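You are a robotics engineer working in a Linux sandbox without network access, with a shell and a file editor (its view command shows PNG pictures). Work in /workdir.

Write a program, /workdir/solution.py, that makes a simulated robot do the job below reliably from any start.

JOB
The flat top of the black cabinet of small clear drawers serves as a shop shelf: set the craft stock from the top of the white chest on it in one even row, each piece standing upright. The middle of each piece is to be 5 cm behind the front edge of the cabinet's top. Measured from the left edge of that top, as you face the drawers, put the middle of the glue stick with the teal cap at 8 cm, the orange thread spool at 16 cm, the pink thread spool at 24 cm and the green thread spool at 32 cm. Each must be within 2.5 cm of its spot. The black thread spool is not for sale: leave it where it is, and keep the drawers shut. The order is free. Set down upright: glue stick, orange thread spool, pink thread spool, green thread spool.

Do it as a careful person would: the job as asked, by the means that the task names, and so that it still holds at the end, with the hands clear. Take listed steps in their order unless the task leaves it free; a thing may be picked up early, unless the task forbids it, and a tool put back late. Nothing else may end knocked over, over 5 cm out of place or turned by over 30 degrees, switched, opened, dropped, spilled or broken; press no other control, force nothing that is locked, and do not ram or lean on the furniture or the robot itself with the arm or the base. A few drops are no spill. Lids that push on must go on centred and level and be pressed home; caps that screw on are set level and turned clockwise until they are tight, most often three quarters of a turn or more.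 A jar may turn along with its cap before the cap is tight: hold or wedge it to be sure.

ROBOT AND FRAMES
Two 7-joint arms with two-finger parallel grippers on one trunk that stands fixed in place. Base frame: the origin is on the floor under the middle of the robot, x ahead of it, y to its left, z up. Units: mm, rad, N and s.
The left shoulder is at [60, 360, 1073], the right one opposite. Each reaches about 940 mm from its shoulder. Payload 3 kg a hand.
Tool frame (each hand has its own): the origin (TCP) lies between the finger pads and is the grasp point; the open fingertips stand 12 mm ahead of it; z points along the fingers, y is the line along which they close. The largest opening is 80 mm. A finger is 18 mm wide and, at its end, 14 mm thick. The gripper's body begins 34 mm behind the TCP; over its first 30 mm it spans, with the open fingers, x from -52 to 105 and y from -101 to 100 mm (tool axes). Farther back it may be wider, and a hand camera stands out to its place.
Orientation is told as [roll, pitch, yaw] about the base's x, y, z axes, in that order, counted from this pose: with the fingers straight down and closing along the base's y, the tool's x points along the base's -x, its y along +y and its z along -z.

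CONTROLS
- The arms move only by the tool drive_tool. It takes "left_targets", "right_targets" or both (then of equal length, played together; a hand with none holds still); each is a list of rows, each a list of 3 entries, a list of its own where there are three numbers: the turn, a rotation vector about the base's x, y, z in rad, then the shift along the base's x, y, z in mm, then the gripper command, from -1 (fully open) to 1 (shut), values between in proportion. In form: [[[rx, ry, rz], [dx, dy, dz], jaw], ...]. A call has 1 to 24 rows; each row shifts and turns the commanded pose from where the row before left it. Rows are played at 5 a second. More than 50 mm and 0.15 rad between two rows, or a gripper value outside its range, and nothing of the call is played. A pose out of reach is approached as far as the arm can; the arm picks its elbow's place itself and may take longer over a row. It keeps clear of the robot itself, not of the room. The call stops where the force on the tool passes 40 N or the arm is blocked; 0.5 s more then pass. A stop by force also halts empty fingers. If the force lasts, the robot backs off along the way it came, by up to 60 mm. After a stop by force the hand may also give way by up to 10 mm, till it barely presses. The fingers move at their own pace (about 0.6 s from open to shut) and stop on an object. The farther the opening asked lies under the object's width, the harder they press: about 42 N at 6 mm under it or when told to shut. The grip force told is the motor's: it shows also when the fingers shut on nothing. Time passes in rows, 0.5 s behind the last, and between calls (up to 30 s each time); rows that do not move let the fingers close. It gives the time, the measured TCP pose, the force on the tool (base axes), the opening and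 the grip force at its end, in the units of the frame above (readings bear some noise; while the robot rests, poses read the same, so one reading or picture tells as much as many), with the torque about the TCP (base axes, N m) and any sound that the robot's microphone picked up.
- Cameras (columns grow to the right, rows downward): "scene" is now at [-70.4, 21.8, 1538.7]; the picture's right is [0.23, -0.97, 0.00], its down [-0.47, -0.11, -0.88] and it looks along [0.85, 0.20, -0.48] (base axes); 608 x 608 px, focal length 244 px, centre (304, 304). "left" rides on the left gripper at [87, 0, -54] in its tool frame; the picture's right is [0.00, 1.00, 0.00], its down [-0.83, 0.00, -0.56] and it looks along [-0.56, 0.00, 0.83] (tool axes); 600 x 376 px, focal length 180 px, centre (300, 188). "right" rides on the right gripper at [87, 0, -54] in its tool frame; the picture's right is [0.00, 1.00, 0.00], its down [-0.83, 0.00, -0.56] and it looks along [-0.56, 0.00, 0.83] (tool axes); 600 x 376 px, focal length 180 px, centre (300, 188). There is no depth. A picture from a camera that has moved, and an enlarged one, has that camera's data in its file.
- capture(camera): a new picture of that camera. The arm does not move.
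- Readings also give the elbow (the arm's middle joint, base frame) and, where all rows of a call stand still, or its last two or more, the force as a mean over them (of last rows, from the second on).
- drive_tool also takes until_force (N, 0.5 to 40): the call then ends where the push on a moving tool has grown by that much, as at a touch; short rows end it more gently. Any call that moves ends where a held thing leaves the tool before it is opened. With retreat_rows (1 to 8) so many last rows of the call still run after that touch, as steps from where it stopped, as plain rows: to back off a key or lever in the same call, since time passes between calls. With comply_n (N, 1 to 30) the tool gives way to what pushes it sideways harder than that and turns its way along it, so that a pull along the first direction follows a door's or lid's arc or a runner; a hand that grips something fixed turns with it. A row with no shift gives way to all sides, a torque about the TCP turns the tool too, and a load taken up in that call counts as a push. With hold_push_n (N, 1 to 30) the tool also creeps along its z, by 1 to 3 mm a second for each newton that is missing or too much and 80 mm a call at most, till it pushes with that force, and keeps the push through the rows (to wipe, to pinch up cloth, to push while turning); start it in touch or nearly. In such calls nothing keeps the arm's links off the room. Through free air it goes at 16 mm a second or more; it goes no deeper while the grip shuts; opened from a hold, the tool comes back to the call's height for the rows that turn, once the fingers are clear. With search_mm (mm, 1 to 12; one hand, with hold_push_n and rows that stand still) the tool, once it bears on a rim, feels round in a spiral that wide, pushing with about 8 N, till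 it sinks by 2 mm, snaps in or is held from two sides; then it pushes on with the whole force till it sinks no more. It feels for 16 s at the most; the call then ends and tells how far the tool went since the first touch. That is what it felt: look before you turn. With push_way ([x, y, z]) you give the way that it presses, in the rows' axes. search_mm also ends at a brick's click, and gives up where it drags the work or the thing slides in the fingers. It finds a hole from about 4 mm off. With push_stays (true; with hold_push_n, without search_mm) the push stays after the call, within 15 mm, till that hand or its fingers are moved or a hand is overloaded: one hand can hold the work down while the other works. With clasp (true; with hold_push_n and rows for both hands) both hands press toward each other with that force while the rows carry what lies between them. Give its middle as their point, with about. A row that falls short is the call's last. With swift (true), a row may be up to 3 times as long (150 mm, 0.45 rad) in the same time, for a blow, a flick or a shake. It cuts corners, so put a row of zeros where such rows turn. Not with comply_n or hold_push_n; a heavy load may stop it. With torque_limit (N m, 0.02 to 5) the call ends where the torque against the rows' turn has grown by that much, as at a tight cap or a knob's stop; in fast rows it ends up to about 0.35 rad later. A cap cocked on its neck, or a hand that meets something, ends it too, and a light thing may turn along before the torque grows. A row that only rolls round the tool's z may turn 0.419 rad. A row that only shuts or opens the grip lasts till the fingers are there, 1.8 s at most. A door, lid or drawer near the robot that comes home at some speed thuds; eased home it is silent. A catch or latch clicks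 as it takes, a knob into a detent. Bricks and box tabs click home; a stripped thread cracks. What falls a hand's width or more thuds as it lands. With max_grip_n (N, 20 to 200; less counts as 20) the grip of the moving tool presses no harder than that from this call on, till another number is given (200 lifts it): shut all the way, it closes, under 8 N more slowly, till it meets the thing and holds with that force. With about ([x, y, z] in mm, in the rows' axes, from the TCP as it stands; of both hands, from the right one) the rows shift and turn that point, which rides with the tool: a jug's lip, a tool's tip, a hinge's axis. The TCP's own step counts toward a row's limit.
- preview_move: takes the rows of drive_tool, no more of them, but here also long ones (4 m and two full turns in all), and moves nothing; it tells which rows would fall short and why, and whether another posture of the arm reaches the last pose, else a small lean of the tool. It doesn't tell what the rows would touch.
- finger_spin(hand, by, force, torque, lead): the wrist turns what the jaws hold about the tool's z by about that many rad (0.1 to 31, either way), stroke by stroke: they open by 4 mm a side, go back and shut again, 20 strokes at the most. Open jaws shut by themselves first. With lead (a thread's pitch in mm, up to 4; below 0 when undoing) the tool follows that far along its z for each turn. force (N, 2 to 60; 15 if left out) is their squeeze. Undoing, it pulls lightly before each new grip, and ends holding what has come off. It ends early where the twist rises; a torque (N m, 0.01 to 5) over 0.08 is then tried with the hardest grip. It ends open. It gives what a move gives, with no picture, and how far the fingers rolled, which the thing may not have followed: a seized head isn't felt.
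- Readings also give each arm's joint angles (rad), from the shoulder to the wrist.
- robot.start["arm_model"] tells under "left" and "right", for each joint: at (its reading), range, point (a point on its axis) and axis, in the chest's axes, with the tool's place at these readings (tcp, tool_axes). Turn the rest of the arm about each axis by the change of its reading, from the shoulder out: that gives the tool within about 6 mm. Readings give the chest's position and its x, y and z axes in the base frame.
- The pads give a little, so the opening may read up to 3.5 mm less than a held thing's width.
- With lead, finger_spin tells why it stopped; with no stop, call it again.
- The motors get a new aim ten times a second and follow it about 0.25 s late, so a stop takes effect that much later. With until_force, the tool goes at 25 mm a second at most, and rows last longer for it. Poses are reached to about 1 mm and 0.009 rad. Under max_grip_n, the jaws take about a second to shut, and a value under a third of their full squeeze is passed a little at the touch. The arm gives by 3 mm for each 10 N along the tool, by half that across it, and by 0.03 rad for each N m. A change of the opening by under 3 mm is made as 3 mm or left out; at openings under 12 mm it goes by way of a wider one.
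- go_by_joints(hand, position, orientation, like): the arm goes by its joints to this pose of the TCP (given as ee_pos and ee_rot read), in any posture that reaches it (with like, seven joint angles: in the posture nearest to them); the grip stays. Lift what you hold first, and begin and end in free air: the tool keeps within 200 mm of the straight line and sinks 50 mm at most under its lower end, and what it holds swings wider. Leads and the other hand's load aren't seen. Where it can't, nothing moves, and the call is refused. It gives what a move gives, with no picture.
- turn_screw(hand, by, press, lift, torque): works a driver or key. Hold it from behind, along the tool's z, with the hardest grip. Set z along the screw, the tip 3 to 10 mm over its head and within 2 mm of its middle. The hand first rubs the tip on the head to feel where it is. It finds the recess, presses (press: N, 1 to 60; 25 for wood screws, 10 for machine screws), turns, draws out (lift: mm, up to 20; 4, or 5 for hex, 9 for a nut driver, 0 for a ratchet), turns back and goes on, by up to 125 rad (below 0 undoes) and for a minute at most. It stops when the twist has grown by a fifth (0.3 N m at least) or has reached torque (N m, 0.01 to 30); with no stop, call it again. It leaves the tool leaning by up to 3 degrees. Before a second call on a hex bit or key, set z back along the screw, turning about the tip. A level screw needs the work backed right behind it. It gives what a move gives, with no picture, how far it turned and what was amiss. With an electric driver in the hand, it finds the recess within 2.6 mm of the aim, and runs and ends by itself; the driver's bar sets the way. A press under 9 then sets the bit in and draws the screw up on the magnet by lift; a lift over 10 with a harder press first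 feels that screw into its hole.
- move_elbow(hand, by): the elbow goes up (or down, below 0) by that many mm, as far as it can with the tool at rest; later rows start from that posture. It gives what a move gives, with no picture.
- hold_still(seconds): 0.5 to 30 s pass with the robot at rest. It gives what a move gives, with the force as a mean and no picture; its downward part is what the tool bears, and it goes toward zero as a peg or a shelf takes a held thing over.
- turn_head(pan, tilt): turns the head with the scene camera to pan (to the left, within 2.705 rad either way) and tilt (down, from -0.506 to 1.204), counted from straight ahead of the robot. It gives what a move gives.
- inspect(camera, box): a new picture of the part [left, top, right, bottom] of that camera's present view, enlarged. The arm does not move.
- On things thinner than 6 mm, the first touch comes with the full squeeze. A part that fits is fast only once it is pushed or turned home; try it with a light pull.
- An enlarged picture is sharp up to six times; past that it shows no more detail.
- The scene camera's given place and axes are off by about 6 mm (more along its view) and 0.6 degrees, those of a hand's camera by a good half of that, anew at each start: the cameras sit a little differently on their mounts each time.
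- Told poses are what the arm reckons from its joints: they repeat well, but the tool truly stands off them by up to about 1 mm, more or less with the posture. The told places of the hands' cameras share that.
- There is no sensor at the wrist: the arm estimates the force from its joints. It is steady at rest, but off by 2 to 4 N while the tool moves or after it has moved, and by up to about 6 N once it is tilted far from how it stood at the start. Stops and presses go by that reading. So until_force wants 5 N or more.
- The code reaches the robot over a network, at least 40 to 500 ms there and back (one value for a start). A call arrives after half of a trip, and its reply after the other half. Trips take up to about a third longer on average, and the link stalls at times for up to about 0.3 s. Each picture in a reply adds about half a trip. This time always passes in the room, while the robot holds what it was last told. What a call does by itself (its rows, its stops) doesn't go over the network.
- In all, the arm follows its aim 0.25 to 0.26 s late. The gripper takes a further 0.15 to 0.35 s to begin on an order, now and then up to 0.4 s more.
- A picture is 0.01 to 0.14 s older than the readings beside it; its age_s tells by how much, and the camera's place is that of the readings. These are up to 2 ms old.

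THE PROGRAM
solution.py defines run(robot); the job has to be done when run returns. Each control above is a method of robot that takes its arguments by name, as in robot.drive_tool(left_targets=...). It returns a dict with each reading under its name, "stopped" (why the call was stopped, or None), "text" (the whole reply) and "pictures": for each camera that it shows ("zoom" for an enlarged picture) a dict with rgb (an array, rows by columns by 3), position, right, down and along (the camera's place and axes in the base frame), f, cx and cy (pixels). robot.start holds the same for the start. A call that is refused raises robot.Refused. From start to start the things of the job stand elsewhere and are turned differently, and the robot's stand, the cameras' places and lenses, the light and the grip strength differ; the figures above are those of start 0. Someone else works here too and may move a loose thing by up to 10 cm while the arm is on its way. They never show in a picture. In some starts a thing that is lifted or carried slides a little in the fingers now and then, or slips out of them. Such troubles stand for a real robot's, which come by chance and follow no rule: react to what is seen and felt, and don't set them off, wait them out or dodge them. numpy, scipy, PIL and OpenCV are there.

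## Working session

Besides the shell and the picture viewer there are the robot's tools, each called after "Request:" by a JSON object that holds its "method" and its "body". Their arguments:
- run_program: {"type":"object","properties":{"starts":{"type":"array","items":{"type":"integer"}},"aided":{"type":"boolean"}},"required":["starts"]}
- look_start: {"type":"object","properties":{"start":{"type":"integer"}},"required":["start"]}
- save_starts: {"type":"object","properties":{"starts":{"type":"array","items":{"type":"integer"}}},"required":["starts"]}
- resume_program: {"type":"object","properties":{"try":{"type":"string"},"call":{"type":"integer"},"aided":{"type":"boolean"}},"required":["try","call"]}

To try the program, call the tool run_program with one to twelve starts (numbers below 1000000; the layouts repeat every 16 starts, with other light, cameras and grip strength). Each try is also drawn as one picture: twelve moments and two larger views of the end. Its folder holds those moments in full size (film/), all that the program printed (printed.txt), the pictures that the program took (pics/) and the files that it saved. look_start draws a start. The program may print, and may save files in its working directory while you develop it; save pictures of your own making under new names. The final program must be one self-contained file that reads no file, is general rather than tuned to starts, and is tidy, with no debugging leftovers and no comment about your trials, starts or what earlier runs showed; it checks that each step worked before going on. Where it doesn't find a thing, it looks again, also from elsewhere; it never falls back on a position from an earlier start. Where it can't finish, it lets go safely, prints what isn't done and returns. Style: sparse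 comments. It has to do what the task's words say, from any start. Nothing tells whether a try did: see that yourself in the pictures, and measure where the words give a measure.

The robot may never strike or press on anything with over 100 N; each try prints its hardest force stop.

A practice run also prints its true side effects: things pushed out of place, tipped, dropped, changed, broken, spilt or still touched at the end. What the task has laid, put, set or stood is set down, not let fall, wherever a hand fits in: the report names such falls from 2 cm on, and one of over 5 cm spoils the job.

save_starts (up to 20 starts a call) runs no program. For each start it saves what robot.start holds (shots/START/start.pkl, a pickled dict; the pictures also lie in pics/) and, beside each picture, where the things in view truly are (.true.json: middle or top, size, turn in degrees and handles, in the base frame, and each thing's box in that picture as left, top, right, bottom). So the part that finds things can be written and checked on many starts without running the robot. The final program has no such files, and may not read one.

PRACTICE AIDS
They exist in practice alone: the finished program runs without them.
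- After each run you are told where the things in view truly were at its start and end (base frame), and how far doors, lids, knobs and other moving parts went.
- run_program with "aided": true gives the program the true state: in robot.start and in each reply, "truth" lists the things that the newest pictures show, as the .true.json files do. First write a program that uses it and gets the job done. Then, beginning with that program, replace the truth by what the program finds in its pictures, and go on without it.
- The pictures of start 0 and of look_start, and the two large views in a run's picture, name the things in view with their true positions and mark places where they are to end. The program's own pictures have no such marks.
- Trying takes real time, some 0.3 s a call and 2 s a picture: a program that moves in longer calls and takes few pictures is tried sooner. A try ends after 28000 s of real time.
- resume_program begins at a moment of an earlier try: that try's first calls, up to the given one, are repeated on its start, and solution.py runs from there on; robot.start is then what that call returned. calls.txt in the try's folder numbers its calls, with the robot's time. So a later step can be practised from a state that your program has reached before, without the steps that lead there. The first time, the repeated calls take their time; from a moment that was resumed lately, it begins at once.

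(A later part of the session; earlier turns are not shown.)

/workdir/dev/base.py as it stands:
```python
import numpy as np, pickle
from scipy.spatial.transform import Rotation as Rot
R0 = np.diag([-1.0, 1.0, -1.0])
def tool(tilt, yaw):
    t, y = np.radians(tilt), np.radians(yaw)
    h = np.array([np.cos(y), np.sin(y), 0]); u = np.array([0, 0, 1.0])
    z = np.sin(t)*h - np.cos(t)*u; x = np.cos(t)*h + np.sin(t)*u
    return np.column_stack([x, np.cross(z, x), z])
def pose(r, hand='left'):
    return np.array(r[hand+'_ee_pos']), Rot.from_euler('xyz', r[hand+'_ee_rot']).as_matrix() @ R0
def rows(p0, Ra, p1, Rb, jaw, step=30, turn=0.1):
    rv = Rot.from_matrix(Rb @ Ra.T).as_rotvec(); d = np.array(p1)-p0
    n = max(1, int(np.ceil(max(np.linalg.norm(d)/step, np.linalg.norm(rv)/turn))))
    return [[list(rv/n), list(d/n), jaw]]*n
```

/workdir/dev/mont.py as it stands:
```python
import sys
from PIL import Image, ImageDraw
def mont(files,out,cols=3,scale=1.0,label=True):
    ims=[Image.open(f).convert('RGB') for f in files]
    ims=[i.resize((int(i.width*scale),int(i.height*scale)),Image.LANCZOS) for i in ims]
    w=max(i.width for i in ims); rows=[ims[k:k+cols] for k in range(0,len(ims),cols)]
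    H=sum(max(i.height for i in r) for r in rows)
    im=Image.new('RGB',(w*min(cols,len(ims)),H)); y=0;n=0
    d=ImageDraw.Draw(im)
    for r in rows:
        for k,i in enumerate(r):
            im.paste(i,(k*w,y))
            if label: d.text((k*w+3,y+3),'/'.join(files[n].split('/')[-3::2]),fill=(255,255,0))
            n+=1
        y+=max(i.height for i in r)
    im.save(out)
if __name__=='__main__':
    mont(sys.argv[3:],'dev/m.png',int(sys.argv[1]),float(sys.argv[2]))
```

View /workdir/dev/m.png

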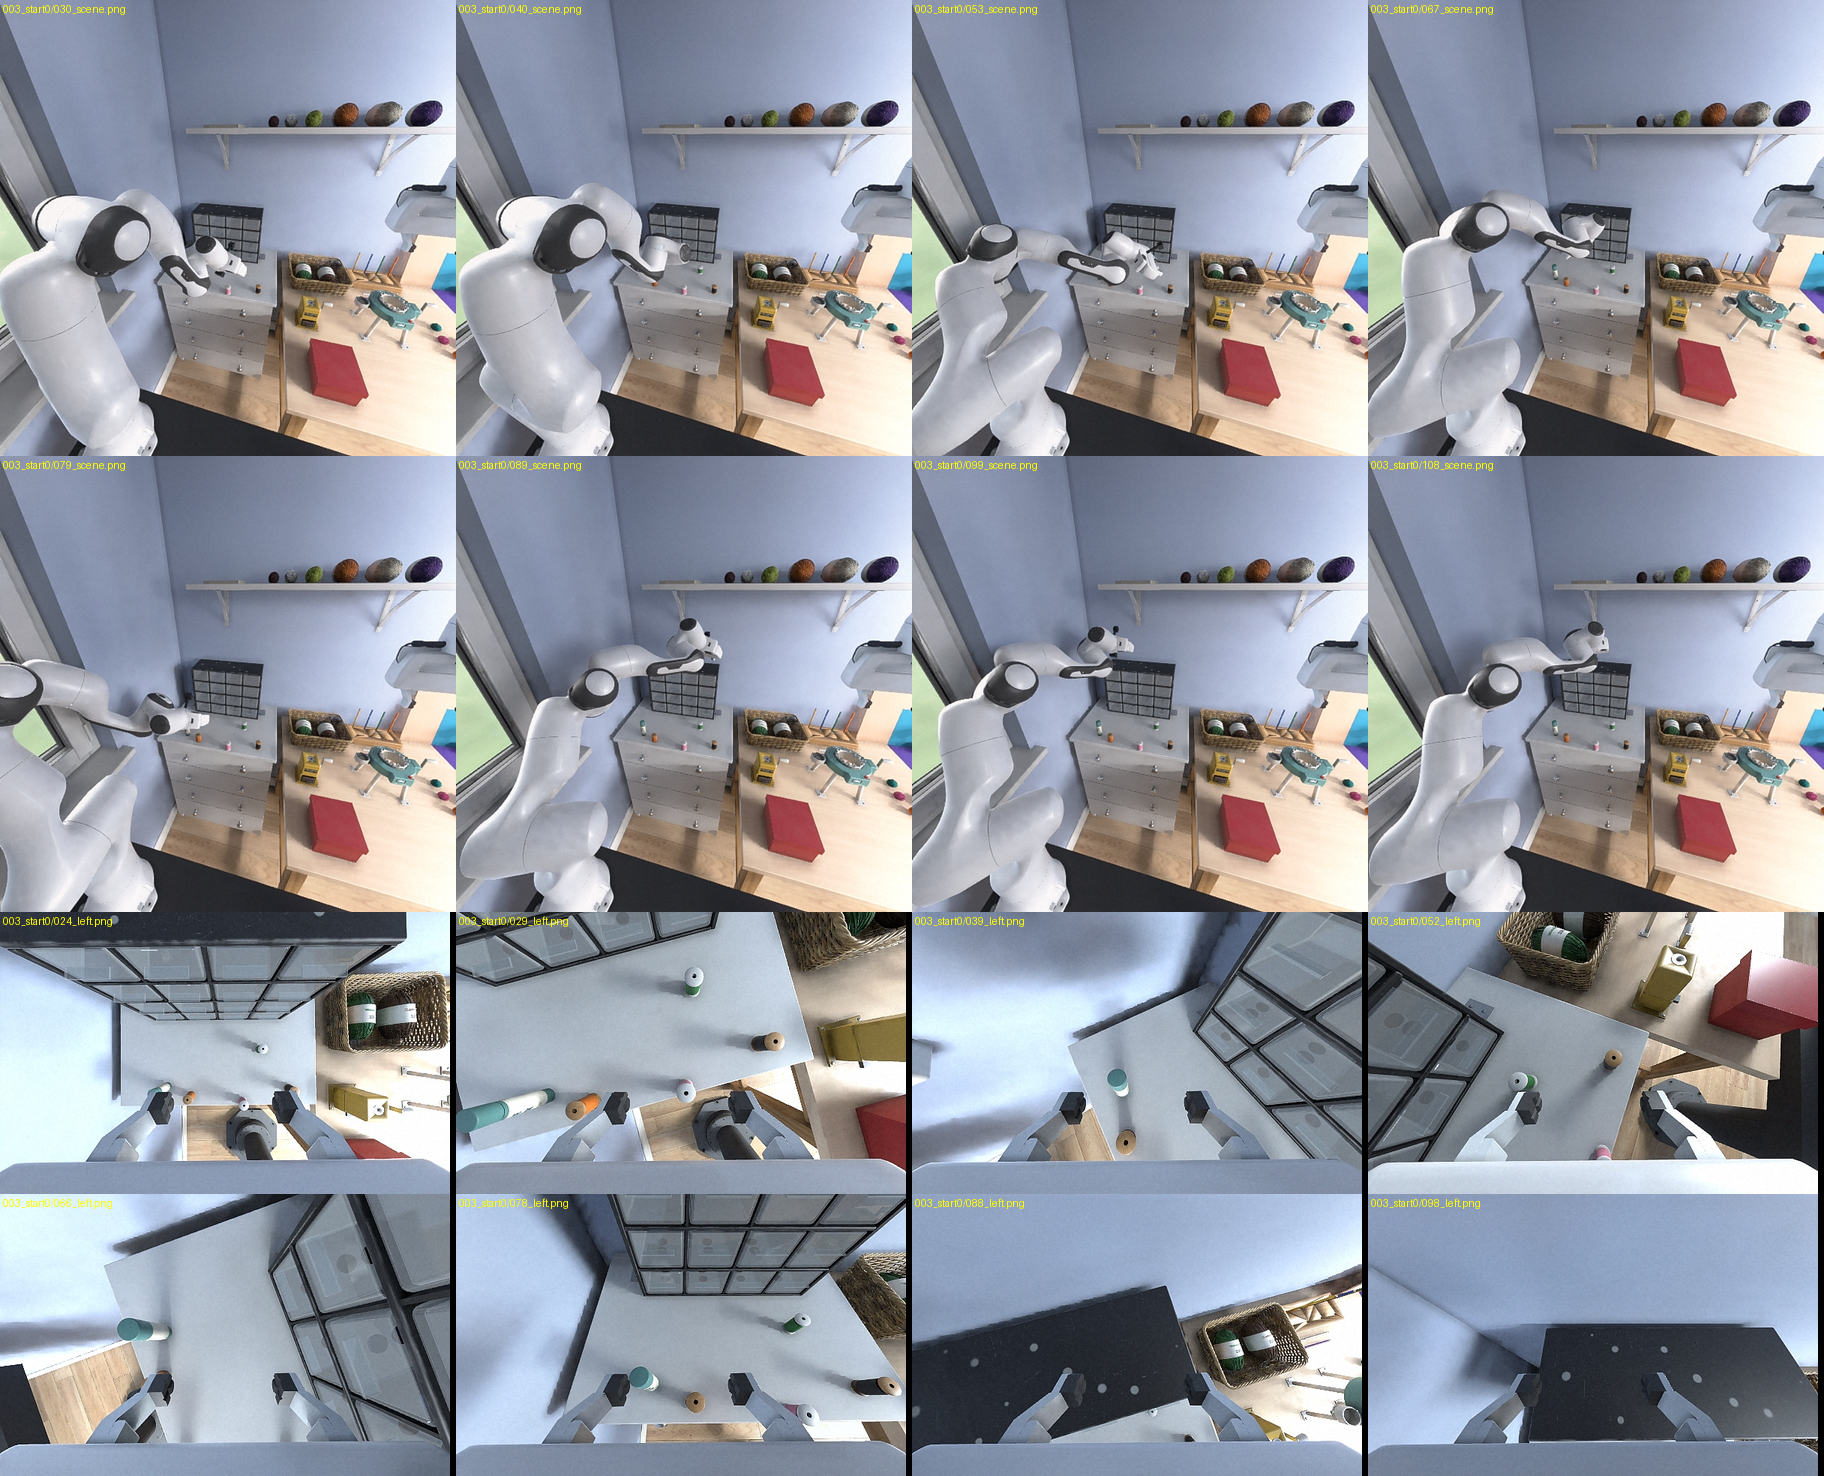

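```bash
cd /workdir; cat > dev/kin.py <<'EOF'
import numpy as np, pickle
from scipy.spatial.transform import Rotation as Rot
def skew(v):
    return np.array([[0,-v[2],v[1]],[v[2],0,-v[0]],[-v[1],v[0],0]])
class Arm:
    def __init__(s,start,hand='left'):
        m=start['arm_model'][hand]; c=np.array(start['chest position'])
        s.q0=np.array(m['at']); s.lim=np.array(m['range']); s.pt=np.array(m['point'])+c
        s.ax=np.array(m['axis']); s.ax/=np.linalg.norm(s.ax,axis=1)[:,None]
        s.tcp=np.array(m['tcp'])+c; s.R=np.array(m['tool_axes']).T
        s.K=[skew(a) for a in s.ax]
    def fk(s,q):
        R=np.eye(3);t=np.zeros(3);P=[];A=[]
        for i in range(7):
            P.append(R@s.pt[i]+t);A.append(R@s.ax[i])
            d=q[i]-s.q0[i];r=np.eye(3)+np.sin(d)*s.K[i]+(1-np.cos(d))*s.K[i]@s.K[i]
            t=t+R@(s.pt[i]-r@s.pt[i]);R=R@r
        p=R@s.tcp+t;P=np.array(P);A=np.array(A)
        J=np.vstack([np.cross(A,p-P).T/1000,A.T])
        return p,R@s.R,J,P
EOF
cat > dev/ident.py <<'EOF'
import sys; sys.path.insert(0,'dev')
from kin import *
np.set_printoptions(precision=3,suppress=True,linewidth=200)
st=pickle.load(open('shots/0/start.pkl','rb'));A=Arm(st)
log=pickle.load(open('runs/003_start0/log.pkl','rb'))
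for L in log:
    q=np.array(L['q0']);q1=np.array(L['q1'])
    p,R,J,P=A.fk(q); pe,Re,Je,Pe=A.fk(q1)
    rv=Rot.from_matrix(Re@R.T).as_rotvec()
    n=len(L['rows'])*2
    for k in range(1,n+1):
        pt=p+(pe-p)*k/n;Rt=Rot.from_rotvec(rv*k/n).as_matrix()@R
        for it in range(4):
            pp,RR,J,P=A.fk(q)
            e=np.r_[(pt-pp)/1000,Rot.from_matrix(Rt@RR.T).as_rotvec()]
            q=q+np.linalg.pinv(J)@e
    N=np.linalg.svd(Je)[2][-1]; N*=np.sign(N[0])
    print(len(L['rows']),q1,'null res %.3f'%((q1-q)@N),N,np.round(pe-L['p'],1),np.round(Pe[3]-L['el']))
EOF
python3 dev/ident.py
```

```text
3 [-0.157 -0.337  0.049  1.878  0.014  1.6   -0.108] null res 0.004 [ 0.754  0.012 -0.599  0.001 -0.199 -0.003  0.183] [ 0.  -0.1  0.1] [-1. -0.  0.]
3 [-0.105 -0.278  0.143  1.929  0.035  1.491  0.04 ] null res 0.005 [ 0.742  0.029 -0.629  0.001 -0.175 -0.006  0.152] [-0.1  0.1 -0.1] [0. 1. 0.]
3 [-0.052 -0.173  0.232  1.925  0.037  1.386  0.187] null res 0.004 [ 0.73   0.03  -0.666  0.001 -0.12  -0.004  0.096] [-0.1 -0.5  0. ] [-0.  0.  0.]
3 [-0.03  -0.171  0.209  1.927  0.035  1.382 -0.115] null res 0.003 [ 0.729  0.026 -0.667  0.001 -0.119 -0.004  0.095] [-0.   0.1 -0.1] [ 0. -0.  0.]
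3 [-0.009 -0.171  0.188  1.929  0.031  1.381 -0.407] null res 0.002 [ 0.729  0.024 -0.667  0.001 -0.118 -0.004  0.094] [-0.1  1.2 -0.3] [ 0. -0.  0.]
3 [ 0.014 -0.169  0.168  1.929  0.028  1.381 -0.703] null res 0.003 [ 0.729  0.021 -0.668  0.001 -0.116 -0.003  0.093] [-0.1 -0.2 -0.6] [ 1. -0.  0.]
3 [ 0.035 -0.166  0.148  1.927  0.024  1.381 -0.997] null res 0.002 [ 0.729  0.018 -0.669  0.001 -0.114 -0.003  0.091] [-0.1  0.1 -0.8] [-0. -0. -0.]
3 [ 0.056 -0.166  0.127  1.929  0.023  1.379 -1.297] null res 0.002 [ 0.729  0.015 -0.669  0.001 -0.114 -0.003  0.091] [ 0.   0.5 -0.4] [-0.  0.  0.]
1 [ 0.065 -0.166  0.12   1.929  0.021  1.379 -1.391] null res 0.003 [ 0.729  0.014 -0.669  0.    -0.114 -0.002  0.091] [-0.1 -0.  -0.4] [-0.  0.  0.]
3 [ 0.084 -0.166  0.101  1.927  0.017  1.381 -1.691] null res -0.000 [ 0.729  0.012 -0.669  0.    -0.113 -0.002  0.09 ] [-0.3  0.5 -0.2] [-0.  0.  0.]
3 [ 0.106 -0.166  0.082  1.927  0.014  1.381 -1.983] null res 0.003 [ 0.729  0.01  -0.669  0.    -0.113 -0.002  0.09 ] [-0.4  0.2 -0.1] [0. 0. 0.]
3 [ 0.127 -0.164  0.065  1.925  0.01   1.381 -2.269] null res 0.001 [ 0.729  0.008 -0.67   0.    -0.112 -0.001  0.089] [-0.2 -0.4 -0.2] [-0. -0.  0.]
3 [ 0.148 -0.164  0.045  1.923  0.007  1.381 -2.562] null res 0.003 [ 0.729  0.005 -0.67   0.    -0.112 -0.001  0.089] [-0.1  0.2  0.6] [-0.  0. -0.]
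3 [ 0.168 -0.164  0.026  1.925  0.005  1.381 -2.85 ] null res 0.002 [ 0.729  0.003 -0.67   0.    -0.111 -0.001  0.089] [-0.1  0.8 -0.1] [-0. -0.  1.]
1 [ 0.175 -0.164  0.021  1.925  0.003  1.379 -2.944] null res 0.000 [ 0.729  0.003 -0.67  -0.    -0.112 -0.     0.089] [ 0.  -0.2 -0.2] [-0.  0.  1.]
3 [ 0.178 -0.147  0.038  2.033 -0.061  1.004 -2.897] null res 0.002 [ 0.718  0.004 -0.678 -0.002 -0.128  0.006  0.09 ] [ 0.3 -0.   0. ] [ 0. -0. -0.]
3 [ 0.168 -0.077  0.054  2.112 -0.194  0.606 -2.794] null res 0.003 [ 0.709  0.004 -0.696 -0.003 -0.093  0.01   0.063] [-0.7 -0.6  0.1] [-1.  0.  0.]
1 [ 0.157 -0.038  0.056  2.124 -0.271  0.475 -2.726] null res -0.000 [ 0.708  0.002 -0.703 -0.003 -0.053  0.007  0.036] [ 0.2  0.8 -0.4] [-0.  1.  0.]
3 [ 0.168 -0.033  0.066  2.316 -0.318  0.265 -2.724] null res 0.002 [ 0.704  0.002 -0.706 -0.004 -0.064  0.007  0.046] [ 0.  -0.  -0.1] [-0. -0. -0.]
3 [ 0.171  0.035  0.061  2.45  -0.471  0.047 -2.644] null res 0.001 [ 0.706 -0.004 -0.69   0.011  0.125 -0.012 -0.098] [ 0.3  0.2 -0.4] [ 0.  0. -0.]
2 [ 0.298  0.119 -0.113  2.459 -0.901 -0.07  -2.295] null res -0.009 [ 0.601 -0.01  -0.558  0.074  0.434 -0.058 -0.361] [-0.1 -0.1 -0.2] [ 0. -0.  0.]
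3 [ 0.124  0.005  0.117  2.414 -0.361  0.12  -2.716] null res 0.028 [ 0.708 -0.001 -0.706  0.001  0.014 -0.001 -0.011] [0.1 0.5 0.2] [-0.  0. -0.]
3 [ 0.119 -0.038  0.108  2.257 -0.274  0.337 -2.751] null res 0.002 [ 0.705  0.004 -0.705 -0.003 -0.065  0.007  0.046] [ 0.1  0.4 -0.8] [ 0. -0. -0.]
2 [ 0.112 -0.037  0.101  2.122 -0.264  0.475 -2.733] null res 0.002 [ 0.708  0.003 -0.703 -0.003 -0.052  0.006  0.035] [0.4 0.5 0.8] [-0. -0. -0.]
3 [ 0.047 -0.045  0.119  2.227 -0.817  0.422 -2.059] null res -0.000 [ 0.709  0.005 -0.702 -0.006 -0.051  0.021  0.032] [ 0.  -0.2 -0. ] [0. 0. 0.]
3 [ 0.03  -0.019  0.138  2.265 -1.22   0.564 -1.499] null res 0.004 [ 0.709  0.002 -0.705 -0.001 -0.013  0.011  0.006] [-0.  -0.6  0.3] [ 0.  0. -1.]
3 [ 0.047  0.044  0.154  2.292 -1.398  0.784 -1.112] null res 0.001 [ 0.702 -0.005 -0.711  0.001  0.021 -0.027 -0.005] [ 0.2 -0.3 -0.2] [-0. -0.  0.]
3 [ 0.073  0.148  0.155  2.286 -1.436  1.012 -0.822] null res 0.001 [ 0.691 -0.017 -0.714  0.003  0.064 -0.09  -0.012] [ 0.5 -0.2  0.2] [-0.  0.  1.]
3 [ 0.047  0.044  0.154  2.293 -1.398  0.785 -1.11 ] null res 0.002 [ 0.702 -0.005 -0.711  0.001  0.021 -0.027 -0.005] [ 0.2 -0.8  0.7] [-0. -0.  0.]
3 [ 0.026 -0.017  0.138  2.267 -1.229  0.557 -1.494] null res 0.000 [ 0.709  0.002 -0.705 -0.001 -0.011  0.01   0.005] [-0.  -0.3 -0.2] [-0. -0.  0.]
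3 [ 0.044 -0.042  0.12   2.227 -0.827  0.421 -2.058] null res 0.004 [ 0.709  0.005 -0.702 -0.006 -0.048  0.02   0.03 ] [-0.   0.3 -0.6] [0. 0. 0.]
3 [ 0.108 -0.033  0.105  2.122 -0.269  0.475 -2.73 ] null res 0.002 [ 0.708  0.003 -0.704 -0.002 -0.046  0.006  0.032] [ 0.3 -0.3 -0.2] [ 0. -0. -0.]
3 [ 0.162 -0.012  0.103  2.258  0.14   0.23  -3.271] null res 0.002 [ 0.706  0.001 -0.707  0.001 -0.026 -0.001  0.019] [0.2 0.4 0.1] [-0. -0. -0.]
3 [ 2.005 -0.396 -1.749  2.299 -0.585  0.112 -3.025] null res -1.768 [ 0.055  0.223 -0.014  0.085  0.767 -0.122 -0.58 ] [-0.7 -0.3 -0.5] [-1. -0. -0.]
3 [ 2.11  -0.653 -1.845  2.3   -0.73   0.063 -3.25 ] null res -0.020 [ 0.059  0.212 -0.018  0.103  0.762 -0.141 -0.584] [ 0.2 -0.5  0.1] [-0.  0. -1.]
3 [ 2.136 -1.019 -1.848  2.243 -0.981  0.183 -3.442] null res -0.195 [ 0.093  0.363 -0.115  0.107  0.723 -0.282 -0.482] [0.1 0.2 0.2] [-1. -0.  0.]
1 [ 2.14  -1.098 -1.84   2.229 -1.026  0.229 -3.48 ] null res -0.059 [ 0.1    0.405 -0.138  0.102  0.704 -0.321 -0.445] [ 0.   0.3 -0.2] [-0. -1.  0.]
3 [ 2.084 -0.85  -1.808  2.25  -1.091  0.178 -3.068] null res -0.137 [ 0.099  0.404 -0.155  0.105  0.699 -0.328 -0.443] [-0.1 -0.6  0.3] [-1. -0. -0.]
3 [ 1.995 -0.623 -1.733  2.251 -1.023  0.202 -2.798] null res -0.011 [ 0.072  0.396 -0.137  0.105  0.709 -0.308 -0.459] [ 0.4 -0.1  0.7] [-0.  0. -0.]
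3 [ 1.869 -0.452 -1.595  2.211 -0.913  0.337 -2.599] null res 0.009 [ 0.022 -0.434  0.076 -0.094 -0.709  0.311  0.444] [0.4 0.  0.4] [-0. -0.  0.]
3 [ 1.744 -0.342 -1.456  2.126 -0.806  0.534 -2.447] null res 0.002 [ 0.211 -0.468 -0.062 -0.08  -0.681  0.308  0.408] [-0.5 -0.7 -0.1] [ 1. -0. -0.]
1 [ 1.721 -0.3   -1.429  2.082 -0.777  0.611 -2.4  ] null res -0.000 [ 0.281 -0.473 -0.112 -0.075 -0.661  0.302  0.389] [-0.1 -0.7 -0.1] [-0.  0.  0.]
3 [ 1.984 -0.143 -1.761  2.103 -0.778  0.581 -2.107] null res -0.003 [ 0.408  0.368 -0.518  0.06   0.524 -0.235 -0.312] [0.2 0.8 0. ] [-1. -0. -1.]
3 [ 2.248 -0.264 -1.995  2.056 -1.031  0.766 -1.691] null res -0.026 [ 0.514  0.317 -0.636  0.04   0.363 -0.26  -0.171] [ 0.3 -0.2  0. ] [-0.  1.  0.]
3 [ 2.424 -0.374 -2.147  1.995 -1.133  0.946 -1.381] null res 0.020 [ 0.52   0.305 -0.653  0.032  0.333 -0.284 -0.129] [-0.1  0.6  0.1] [-0.  0. -0.]
3 [ 2.529 -0.508 -2.234  1.906 -1.169  1.121 -1.134] null res -0.028 [ 0.491  0.316 -0.645  0.031  0.355 -0.317 -0.12 ] [0.2 0.2 0.3] [-1. -0.  0.]
1 [ 2.539 -0.572 -2.231  1.864 -1.196  1.197 -1.056] null res -0.062 [ 0.466  0.335 -0.635  0.03   0.373 -0.338 -0.115] [0.2 1.3 0.7] [-0.  1.  0.]
3 [ 2.403 -0.457 -2.103  1.967 -1.197  1.044 -1.279] null res -0.026 [ 0.465  0.361 -0.625  0.032  0.364 -0.337 -0.122] [0.1 0.9 0.5] [-0. -0. -0.]
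3 [ 2.248 -0.344 -1.97   2.037 -1.124  0.86  -1.559] null res 0.018 [ 0.451  0.382 -0.605  0.04   0.39  -0.325 -0.159] [-0.1  0.1 -0.3] [-0. -0. -0.]
3 [ 2.021 -0.258 -1.763  2.08  -0.981  0.693 -1.892] null res 0.012 [ 0.302  0.462 -0.468  0.061  0.53  -0.345 -0.27 ] [-0.   0.8 -0.2] [-0.  0. -1.]
3 [ 1.799 -0.346 -1.496  2.077 -0.923  0.665 -2.21 ] null res 0.009 [ 0.164 -0.534  0.042 -0.075 -0.646  0.38   0.345] [0.3 0.7 0.3] [-0.  0.  0.]
1 [ 1.777 -0.405 -1.445  2.065 -0.92   0.682 -2.311] null res 0.000 [ 0.209 -0.53   0.009 -0.074 -0.641  0.379  0.34 ] [-0.1 -0.2  0.4] [-0. -0.  0.]
3 [ 1.491 -0.272 -1.407  2.306 -1.276  0.264 -2.004] null res -0.015 [ 0.363 -0.493 -0.224 -0.07  -0.557  0.427  0.278] [-0.4  0.2 -0.5] [ 0.  0. -0.]
3 [ 1.545 -0.382 -1.567  2.349 -2.265  0.267 -1.185] null res -0.995 [ 0.077  0.53  -0.115 -0.136 -0.3   -0.377  0.671] [ 0.2 -0.5  0. ] [ 0. -0.  0.]
2 [ 1.504 -0.62  -1.604  2.461 -2.648  0.468 -1.038] null res 0.002 [ 0.069  0.565 -0.012 -0.09  -0.262 -0.255  0.731] [0.4 0.8 0.1] [-0. -0. -0.]
3 [ 1.567 -0.183 -1.602  2.293 -1.977  0.093 -1.328] null res -0.004 [ 0.253  0.482 -0.342 -0.14  -0.273 -0.401  0.576] [-0.2 -0.4 -0.1] [ 0. -1.  0.]
3 [ 1.55  -0.321 -1.381  2.25  -1.091  0.401 -2.169] null res 0.263 [ 0.341 -0.469 -0.2   -0.078 -0.602  0.381  0.331] [ 0.4  0.6 -0.4] [ 0. -1. -0.]
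2 [ 1.758 -0.365 -1.44   2.072 -0.864  0.651 -2.347] null res -0.005 [ 0.232 -0.509 -0.033 -0.076 -0.653  0.35   0.363] [-0.2 -0.6  0.4] [ 1. -0.  0.]
3 [ 2.155 -0.422 -1.728  1.859 -0.904  0.621 -2.44 ] null res -0.006 [ 0.145  0.466 -0.379  0.071  0.638 -0.326 -0.317] [0.1 0.6 0.3] [-0.  0.  0.]
2 [ 2.372 -0.531 -1.834  1.686 -0.974  0.642 -2.505] null res -0.010 [ 0.202  0.429 -0.477  0.064  0.612 -0.319 -0.26 ] [-0.1 -0.8 -0.4] [-0.  0. -0.]
3 [ 2.669 -0.777 -1.998  1.316 -1.059  0.75  -2.621] null res -0.027 [ 0.215  0.359 -0.578  0.051  0.611 -0.292 -0.174] [ 0.2 -0.6  0.5] [0. 0. 0.]
1 [ 2.768 -0.866 -2.033  1.157 -1.073  0.791 -2.679] null res -0.008 [ 0.197  0.328 -0.603  0.048  0.626 -0.272 -0.15 ] [-0.1 -0.1 -0.6] [ 0. -0. -0.]
3 [ 2.478 -0.609 -1.906  1.574 -1.007  0.67  -2.538] null res 0.033 [ 0.224  0.404 -0.521  0.059  0.602 -0.312 -0.228] [ 0.3 -0.2  0.4] [-0. -0. -0.]
1 [ 2.361 -0.538 -1.824  1.688 -0.979  0.632 -2.505] null res -0.010 [ 0.192  0.433 -0.469  0.064  0.616 -0.322 -0.262] [-0.   0.9 -0.1] [-0.  1. -0.]
3 [ 2.105 -0.436 -1.78   1.834 -1.007  0.44  -2.452] null res 0.018 [ 0.179  0.43  -0.403  0.076  0.642 -0.324 -0.313] [-0.3 -0.4  0.2] [0. 0. 0.]
3 [ 1.909 -0.37  -1.787  1.913 -1.094  0.262 -2.354] null res -0.032 [ 0.196  0.404 -0.383  0.086  0.65  -0.321 -0.343] [-0.   0.9 -0.5] [ 0. -0. -0.]
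2 [ 1.855 -0.319 -1.866  1.93  -1.147  0.143 -2.283] null res 0.020 [ 0.277  0.349 -0.432  0.091  0.629 -0.29  -0.356] [-0.1 -0.2 -0. ] [-0. -0.  1.]
3 [ 2.25  -0.618 -2.082  1.559 -1.223  0.333 -2.375] null res 0.014 [ 0.306  0.34  -0.568  0.057  0.574 -0.311 -0.198] [-0.  -0.9 -0.1] [-0. -0.  0.]
1 [ 2.344 -0.716 -2.107  1.421 -1.237  0.386 -2.421] null res -0.014 [ 0.28   0.331 -0.584  0.051  0.587 -0.308 -0.17 ] [-0.4 -0.4 -0.9] [-0. -0. -0.]
3 [ 2.03  -0.412 -1.993  1.812 -1.201  0.197 -2.271] null res 0.014 [ 0.34   0.339 -0.527  0.073  0.569 -0.298 -0.271] [-0.1 -1.1  0.5] [ 0. -0.  0.]
1 [ 1.869 -0.305 -1.89   1.93  -1.155  0.124 -2.258] null res -0.016 [ 0.302  0.333 -0.451  0.091  0.618 -0.279 -0.355] [ 0.  -0.6  1. ] [-0.  0. -0.]
3 [ 2.054 -0.225 -1.927  1.871 -1.121  0.476 -2.014] null res -0.024 [ 0.47   0.309 -0.638  0.046  0.42  -0.257 -0.181] [-0.1 -0.2 -0.3] [ 0.  0. -0.]
2 [ 2.234 -0.272 -1.958  1.773 -1.129  0.784 -1.876] null res -0.017 [ 0.459  0.322 -0.664  0.036  0.39  -0.27  -0.136] [-0.2  1.1  0.6] [-0. -0.  0.]
3 [ 2.573 -0.616 -2.128  1.396 -1.325  0.948 -1.932] null res -0.001 [ 0.339  0.324 -0.666  0.023  0.483 -0.313 -0.074] [ 0.3 -0.2 -0.6] [-1.  1. -0.]
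1 [ 2.67  -0.724 -2.161  1.237 -1.367  0.984 -1.981] null res -0.012 [ 0.299  0.304 -0.672  0.019  0.521 -0.301 -0.057] [0.3 0.2 0.3] [ 0. -0.  0.]
3 [ 2.365 -0.4   -2.03   1.662 -1.234  0.846 -1.862] null res 0.022 [ 0.412  0.338 -0.66   0.03   0.419 -0.304 -0.108] [ 0.2  0.3 -0.6] [ 0.  0. -0.]
1 [ 2.248 -0.262 -1.977  1.777 -1.131  0.768 -1.869] null res 0.032 [ 0.478  0.306 -0.672  0.034  0.374 -0.259 -0.132] [ 0.3 -0.4  0.6] [ 0.  0. -0.]
3 [ 1.97  -0.15  -1.749  1.965 -0.829  0.581 -2.19 ] null res 0.010 [ 0.37   0.377 -0.526  0.061  0.538 -0.25  -0.297] [0.1 0.2 0.3] [-0.  0.  0.]
3 [ 1.712 -0.265 -1.433  2.087 -0.74   0.585 -2.423] null res 0.016 [ 0.299 -0.454 -0.146 -0.074 -0.663  0.28   0.399] [0.1 0.7 0.1] [ 0. -0. -0.]
```

```bash
cd /workdir; cat > dev/geo.py <<'EOF'
import json, numpy as np
from PIL import Image
def load(f):
    p={k:(np.array(v) if isinstance(v,list) else v) for k,v in json.load(open(f.replace('.png','.json'))).items()}
    p['rgb']=np.array(Image.open(f).convert('RGB')); return p
def ray(p,u,v): return p['along']+p['right']*(u-p['cx'])/p['f']+p['down']*(v-p['cy'])/p['f']
def hit(p,u,v,ax,val):
    d=ray(p,u,v); return np.round(p['position']+d*(val-p['position'][ax])/d[ax],0)
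def proj(p,X):
    d=np.asarray(X)-p['position'];z=d@p['along']
    return np.stack([p['cx']+p['f']*(d@p['right'])/z,p['cy']+p['f']*(d@p['down'])/z],-1)
EOF
python3 - <<'EOF'
import sys; sys.path.insert(0,'dev')
from geo import *
p=load('runs/002_start0/pics/001_zoom.png')
print('chest',[hit(p,*uv,2,820) for uv in((33,401),(551,493),(556,262))])
print('cab top',[hit(p,*uv,2,1120) for uv in((181,94),(492,124),(498,73),(223,51))])
print('cab bottom',[hit(p,*uv,2,820) for uv in((200,279),(473,317))])
p=load('runs/002_start0/pics/010_zoom.png')
print('shelf',hit(p,1575-1216,65,2,1540), 'bracket', hit(p,1740-1216,232,0,1000),hit(p,1705-1216,88,2,1518), 'corner',hit(p,1520-1216,100,0,1000))
p=load('runs/002_start0/pics/000_scene.png')
print('sill',[hit(p,*uv,1,y) for uv in ((181,392),(170,385)) for y in (600,660)])
print('table',[hit(p,*uv,2,750) for uv in ((381,555),(375,338))])
EOF
cat dev/base.py > solution.py; cat >> solution.py <<'EOF'
def run(robot):
    S={'r':robot.start}
    def go(p,R,hand='left',jaw=-1):
        p0,Ra=pose(S['r'],hand)
        rs=rows(p0,Ra,p,R,jaw)
        for i in range(0,len(rs),24):
            r=robot.drive_tool(**{hand+'_targets':rs[i:i+24]}); S['r']=r
            if r['stopped'] or 'out of reach' in r['text']: print('!!',r['stopped'],[l for l in r['text'].split('\n') if 'reach' in l]); break
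        print(np.round(p), r[hand+'_joint angles'], r[hand+'_elbow'], r[hand+'_ee_pos'])
    go([450,-250,1350],R0,'right')
    go([560,260,1200],tool(0,90))
    go([560,260,1200],tool(0,0))
    # right camera looks along +y
    Rr=Rot.from_euler('x',56,degrees=True).as_matrix()@Rot.from_euler('z',90,degrees=True).as_matrix()@R0
    go([560,-180,1300],Rr,'right')
    for y in (0,90,180):
        go([560,260,1200],tool(0,y))
        r=robot.capture(camera='right')
        r=robot.inspect(camera='right',box=[180,90,420,240])
        print(y,S['r']['left_ee_pos'],S['r']['left_ee_rot'],S['r']['left_joint angles'])
    go([560,260,1200],tool(0,90),jaw=-0.2)
    r=robot.inspect(camera='right',box=[220,130,380,230])
    print(y,S['r']['left_ee_pos'],S['r']['left_ee_rot'],S['r']['left_joint angles'],S['r']['left_grip_width'])
EOF
```

```text
chest [array([534., 545., 820.]), array([541., -64., 820.]), array([967., -69., 820.])]
cab top [array([ 798.,  435., 1120.]), array([ 800.,   42., 1120.]), array([ 960.,   45., 1120.]), array([ 953.,  437., 1120.])]
cab bottom [array([805., 440., 820.]), array([810.,  42., 820.])]
shelf [-333.  -98. 1540.] bracket [1000.  279. 1322.] [ 620.  218. 1518.] corner [1000.  599. 1490.]
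sill [array([436., 600., 830.]), array([488., 660., 756.]), array([404., 600., 898.]), array([454., 660., 832.])]
table [array([ 182., -104.,  750.]), array([1045., -108.,  750.])]
```

Request:
{"method": "run_program", "body": {"starts": [0]}}

```text
start 0: the program ran to its end; ended at 31 s after 15 calls; force stops 0; side effects: none; picture: runs/004_start0/film.png
truly, at the start (base frame, mm): glue stick middle [621.0, 410.0, 861.0], turned -90.0 degrees; button cabinet top top [908.0, 250.0, 1120.0], turned -90.0 degrees; thread spool middle [591.0, 336.0, 841.0], turned -107.0 degrees; thread spool middle [573.0, 175.0, 841.0], turned 176.0 degrees; thread spool middle [734.0, 119.0, 841.0], turned -27.0 degrees
truly, at the end (base frame, mm): glue stick middle [621.0, 410.0, 861.0], turned -90.0 degrees; button cabinet top top [908.0, 250.0, 1120.0], turned -90.0 degrees; thread spool middle [591.0, 336.0, 841.0], turned -107.0 degrees; thread spool middle [573.0, 175.0, 841.0], turned 176.0 degrees; thread spool middle [734.0, 119.0, 841.0], turned -27.0 degrees; glue stick cap middle [621.0, 410.0, 900.0], turned -90.0 degrees; top second button cabinet drawer middle [903.0, 298.0, 1068.0], slid to 0.0 (shut 0.0, open 125.0); top third button cabinet drawer middle [903.0, 201.0, 1068.0], slid to 0.0 (shut 0.0, open 125.0); part-used ball of yarn middle [830.0, -110.0, 1568.0], turned -90.0 degrees; top left button cabinet drawer middle [903.0, 395.0, 1068.0], slid to 0.0 (shut 0.0, open 125.0); top right button cabinet drawer middle [903.0, 104.0, 1068.0], slid to 0.0 (shut 0.0, open 125.0); second second button cabinet drawer middle [903.0, 298.0, 995.0], slid to 0.0 (shut 0.0, open 125.0); second third button cabinet drawer middle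 [903.0, 201.0, 995.0], slid to 0.0 (shut 0.0, open 125.0); second left button cabinet drawer middle [903.0, 395.0, 995.0], slid to 0.0 (shut 0.0, open 125.0); ball of yarn middle [875.0, -230.0, 1579.0], turned -6.0 degrees; second right button cabinet drawer middle [903.0, 104.0, 995.0], slid to 0.0 (shut 0.0, open 125.0)
truly, parts that move: top second button cabinet drawer slides from 0 (shut) to 125 (open) mm: 0 at the start, 0 to 0 on the way, 0 at the end; top third button cabinet drawer slides from 0 (shut) to 125 (open) mm: 0 at the start, 0 to 0 on the way, 0 at the end; top left button cabinet drawer slides from 0 (shut) to 125 (open) mm: 0 at the start, 0 to 0 on the way, 0 at the end; top right button cabinet drawer slides from 0 (shut) to 125 (open) mm: 0 at the start, 0 to 0 on the way, 0 at the end; second second button cabinet drawer slides from 0 (shut) to 125 (open) mm: 0 at the start, 0 to 0 on the way, 0 at the end; second third button cabinet drawer slides from 0 (shut) to 125 (open) mm: 0 at the start, 0 to 0 on the way, 0 at the end; second left button cabinet drawer slides from 0 (shut) to 125 (open) mm: 0 at the start, 0 to 0 on the way, 0 at the end; second right button cabinet drawer slides from 0 (shut) to 125 (open) mm: 0 at the start, 0 to 0 on the way, 0 at the end
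[ 450 -250 1350] [0.613, -0.4, -0.243, 1.747, -0.094, 1.784, 0.368] [31.1, -405.1, 1395.1] [449.8, -251.2, 1349.5]
[ 560  260 1200] [0.138, -0.168, 0.058, 1.927, 0.009, 1.384, -1.379] [88.0, 350.9, 1398.1] [559.0, 258.8, 1200.3]
[ 560  260 1200] [0.241, -0.161, -0.044, 1.92, -0.005, 1.388, -2.939] [91.0, 355.9, 1398.0] [560.9, 261.3, 1199.7]
[ 560 -180 1300] [1.353, -0.504, -1.038, 1.963, 0.543, 1.162, -1.426] [104.1, -488.1, 1369.9] [560.0, -179.9, 1298.5]
[ 560  260 1200] [0.243, -0.164, -0.042, 1.925, -0.005, 1.382, -2.943] [89.9, 356.1, 1398.0] [560.2, 259.7, 1199.6]
0 [560.2, 259.7, 1199.6] [0.002, -0.002, 3.138] [0.243, -0.164, -0.042, 1.925, -0.005, 1.382, -2.943]
[ 560  260 1200] [0.145, -0.161, 0.051, 1.922, 0.007, 1.386, -1.375] [90.0, 351.0, 1397.9] [560.7, 259.3, 1199.4]
90 [560.7, 259.3, 1199.4] [-0.005, 0.003, -1.569] [0.145, -0.161, 0.051, 1.922, 0.007, 1.386, -1.375]
[ 560  260 1200] [0.045, -0.166, 0.141, 1.925, 0.019, 1.381, 0.188] [88.0, 347.0, 1398.0] [560.0, 259.7, 1199.8]
180 [560.0, 259.7, 1199.8] [0.005, 0.0, 0.007] [0.045, -0.166, 0.141, 1.925, 0.019, 1.381, 0.188]
[ 560  260 1200] [0.152, -0.168, 0.042, 1.929, 0.003, 1.377, -1.384] [87.9, 351.9, 1397.9] [560.4, 260.0, 1199.6]
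180 [560.4, 260.0, 1199.6] [0.004, 0.003, -1.578] [0.152, -0.168, 0.042, 1.929, 0.003, 1.377, -1.384] 48.0
```

```bash
cd /workdir; R=runs/004_start0/pics; ls $R | grep png; python3 dev/mont.py 2 1.5 $R/*zoom.png
```

```text
000_left.png
000_right.png
000_scene.png
008_right.png
009_zoom.png
012_right.png
013_zoom.png
015_right.png
017_zoom.png
019_zoom.png
```

View /workdir/dev/m.png

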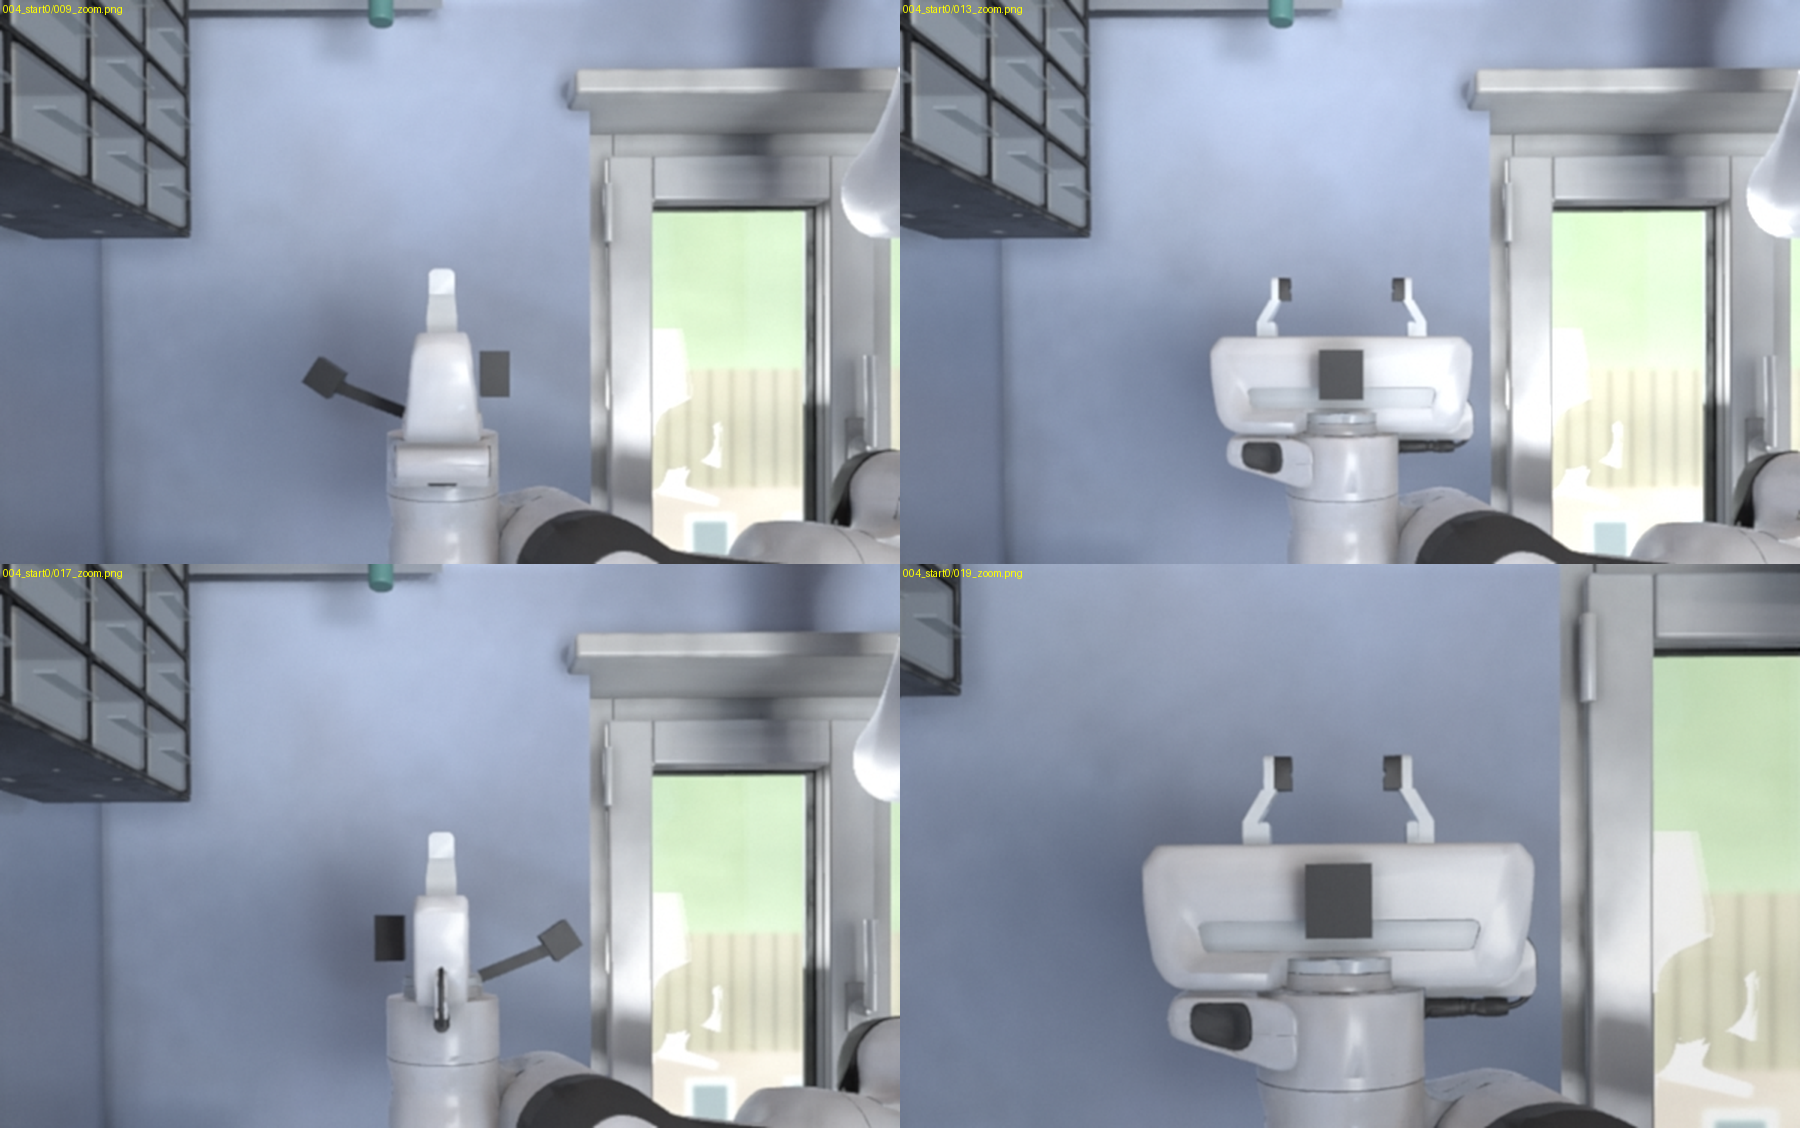

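```bash
cd /workdir; python3 - <<'EOF'
import sys; sys.path.insert(0,'dev')
from geo import *
from base import *
R='runs/004_start0/pics/'
def tl(f,ee,rot,pts,ax,off=(0,0)):
    p=load(R+f); Rm=Rot.from_euler('xyz',rot).as_matrix()@R0
    for name,(u,v),val in pts:
        u=(u-off[0])/1.5;v=(v-off[1])/1.5
        o=Rm.T@(p['position']-ee); d=Rm.T@ray(p,u,v)
        print(name,np.round(o+d*(val-o[ax])/d[ax]))
    print('cam',o)
tl('009_zoom.png',[560.2, 259.7, 1199.6],[0.002, -0.002, 3.138],[('tip',(429,269),54),('tip',(455,269),54),('palm',(418,333),95),('palm',(467,333),95),('top',(404,441),95),('top',(481,441),95),('box',(480,351),16),('box',(510,351),16),('box',(510,396),16),('cam',(321,356),12),('cam',(302,381),12),('cam',(327,399),12),('cam',(347,375),12),('l7',(387,432),0),('l7',(499,432),0),('grip',(394,445),85),('grip',(490,484),85)],1)
tl('019_zoom.png',[560.4, 260.0, 1199.6],[0.004, 0.003, -1.578],[('tip',(1264,757),-9),('tip',(1291,757),-9),('pad',(1291,791),-9),('knuckle',(1243,825),-10),('knuckle',(1243,843),-10),('rt',(1412,756),-9),('rt',(1434,825),-10),('palm',(1156,845),-18),('palm',(1143,870),-18),('palm',(1533,870),-18),('top',(1160,985),-25),('top',(1536,990),-10),('box',(1305,864),-52),('box',(1372,938),-52),('grip',(1168,1010),-35),('grip',(1180,1050),-35)],0,(900,564))
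p=load(R+'009_zoom.png')
print('sill',[hit(p,u/1.5,v/1.5,1,y) for u,v,y in ((577,70,560),(577,93,560),(567,104,610),(590,112,610),(590,112,660),(102,300,660),(102,300,610))])
EOF
```

```text
tip [15. 54.  9.]
tip [-3. 54.  9.]
palm [ 21.  95. -38.]
palm [-10.  95. -37.]
top [  30.   95. -107.]
top [ -19.   95. -107.]
box [-22.  16. -48.]
box [-45.  16. -48.]
box [-45.  16. -82.]
cam [ 99.  12. -52.]
cam [114.  12. -71.]
cam [ 95.  12. -85.]
cam [ 79.  12. -66.]
l7 [  50.    0. -111.]
l7 [ -38.    0. -111.]
grip [  38.   85. -111.]
grip [ -26.   85. -137.]
cam [  2.69447992 531.60728449 -56.44240299]
tip [-9. 44.  8.]
tip [-9. 31.  8.]
pad [-9. 31. -9.]
knuckle [-10.  55. -27.]
knuckle [-10.  55. -36.]
rt [ -9. -32.   8.]
rt [-10. -43. -27.]
palm [-18.  98. -37.]
palm [-18. 105. -50.]
palm [-18. -92. -51.]
top [ -25.   96. -107.]
top [ -10.  -95. -112.]
box [-52.  22. -48.]
box [-52.  -9. -83.]
grip [ -35.   90. -119.]
grip [ -35.   84. -138.]
cam [-531.60626645    4.76720557  -59.07648617]
sill [array([405., 560., 897.]), array([404., 560., 925.]), array([408., 610., 920.]), array([378., 610., 930.]), array([368., 660., 912.]), array([1039.,  660., 1169.]), array([1013.,  610., 1174.])]
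```

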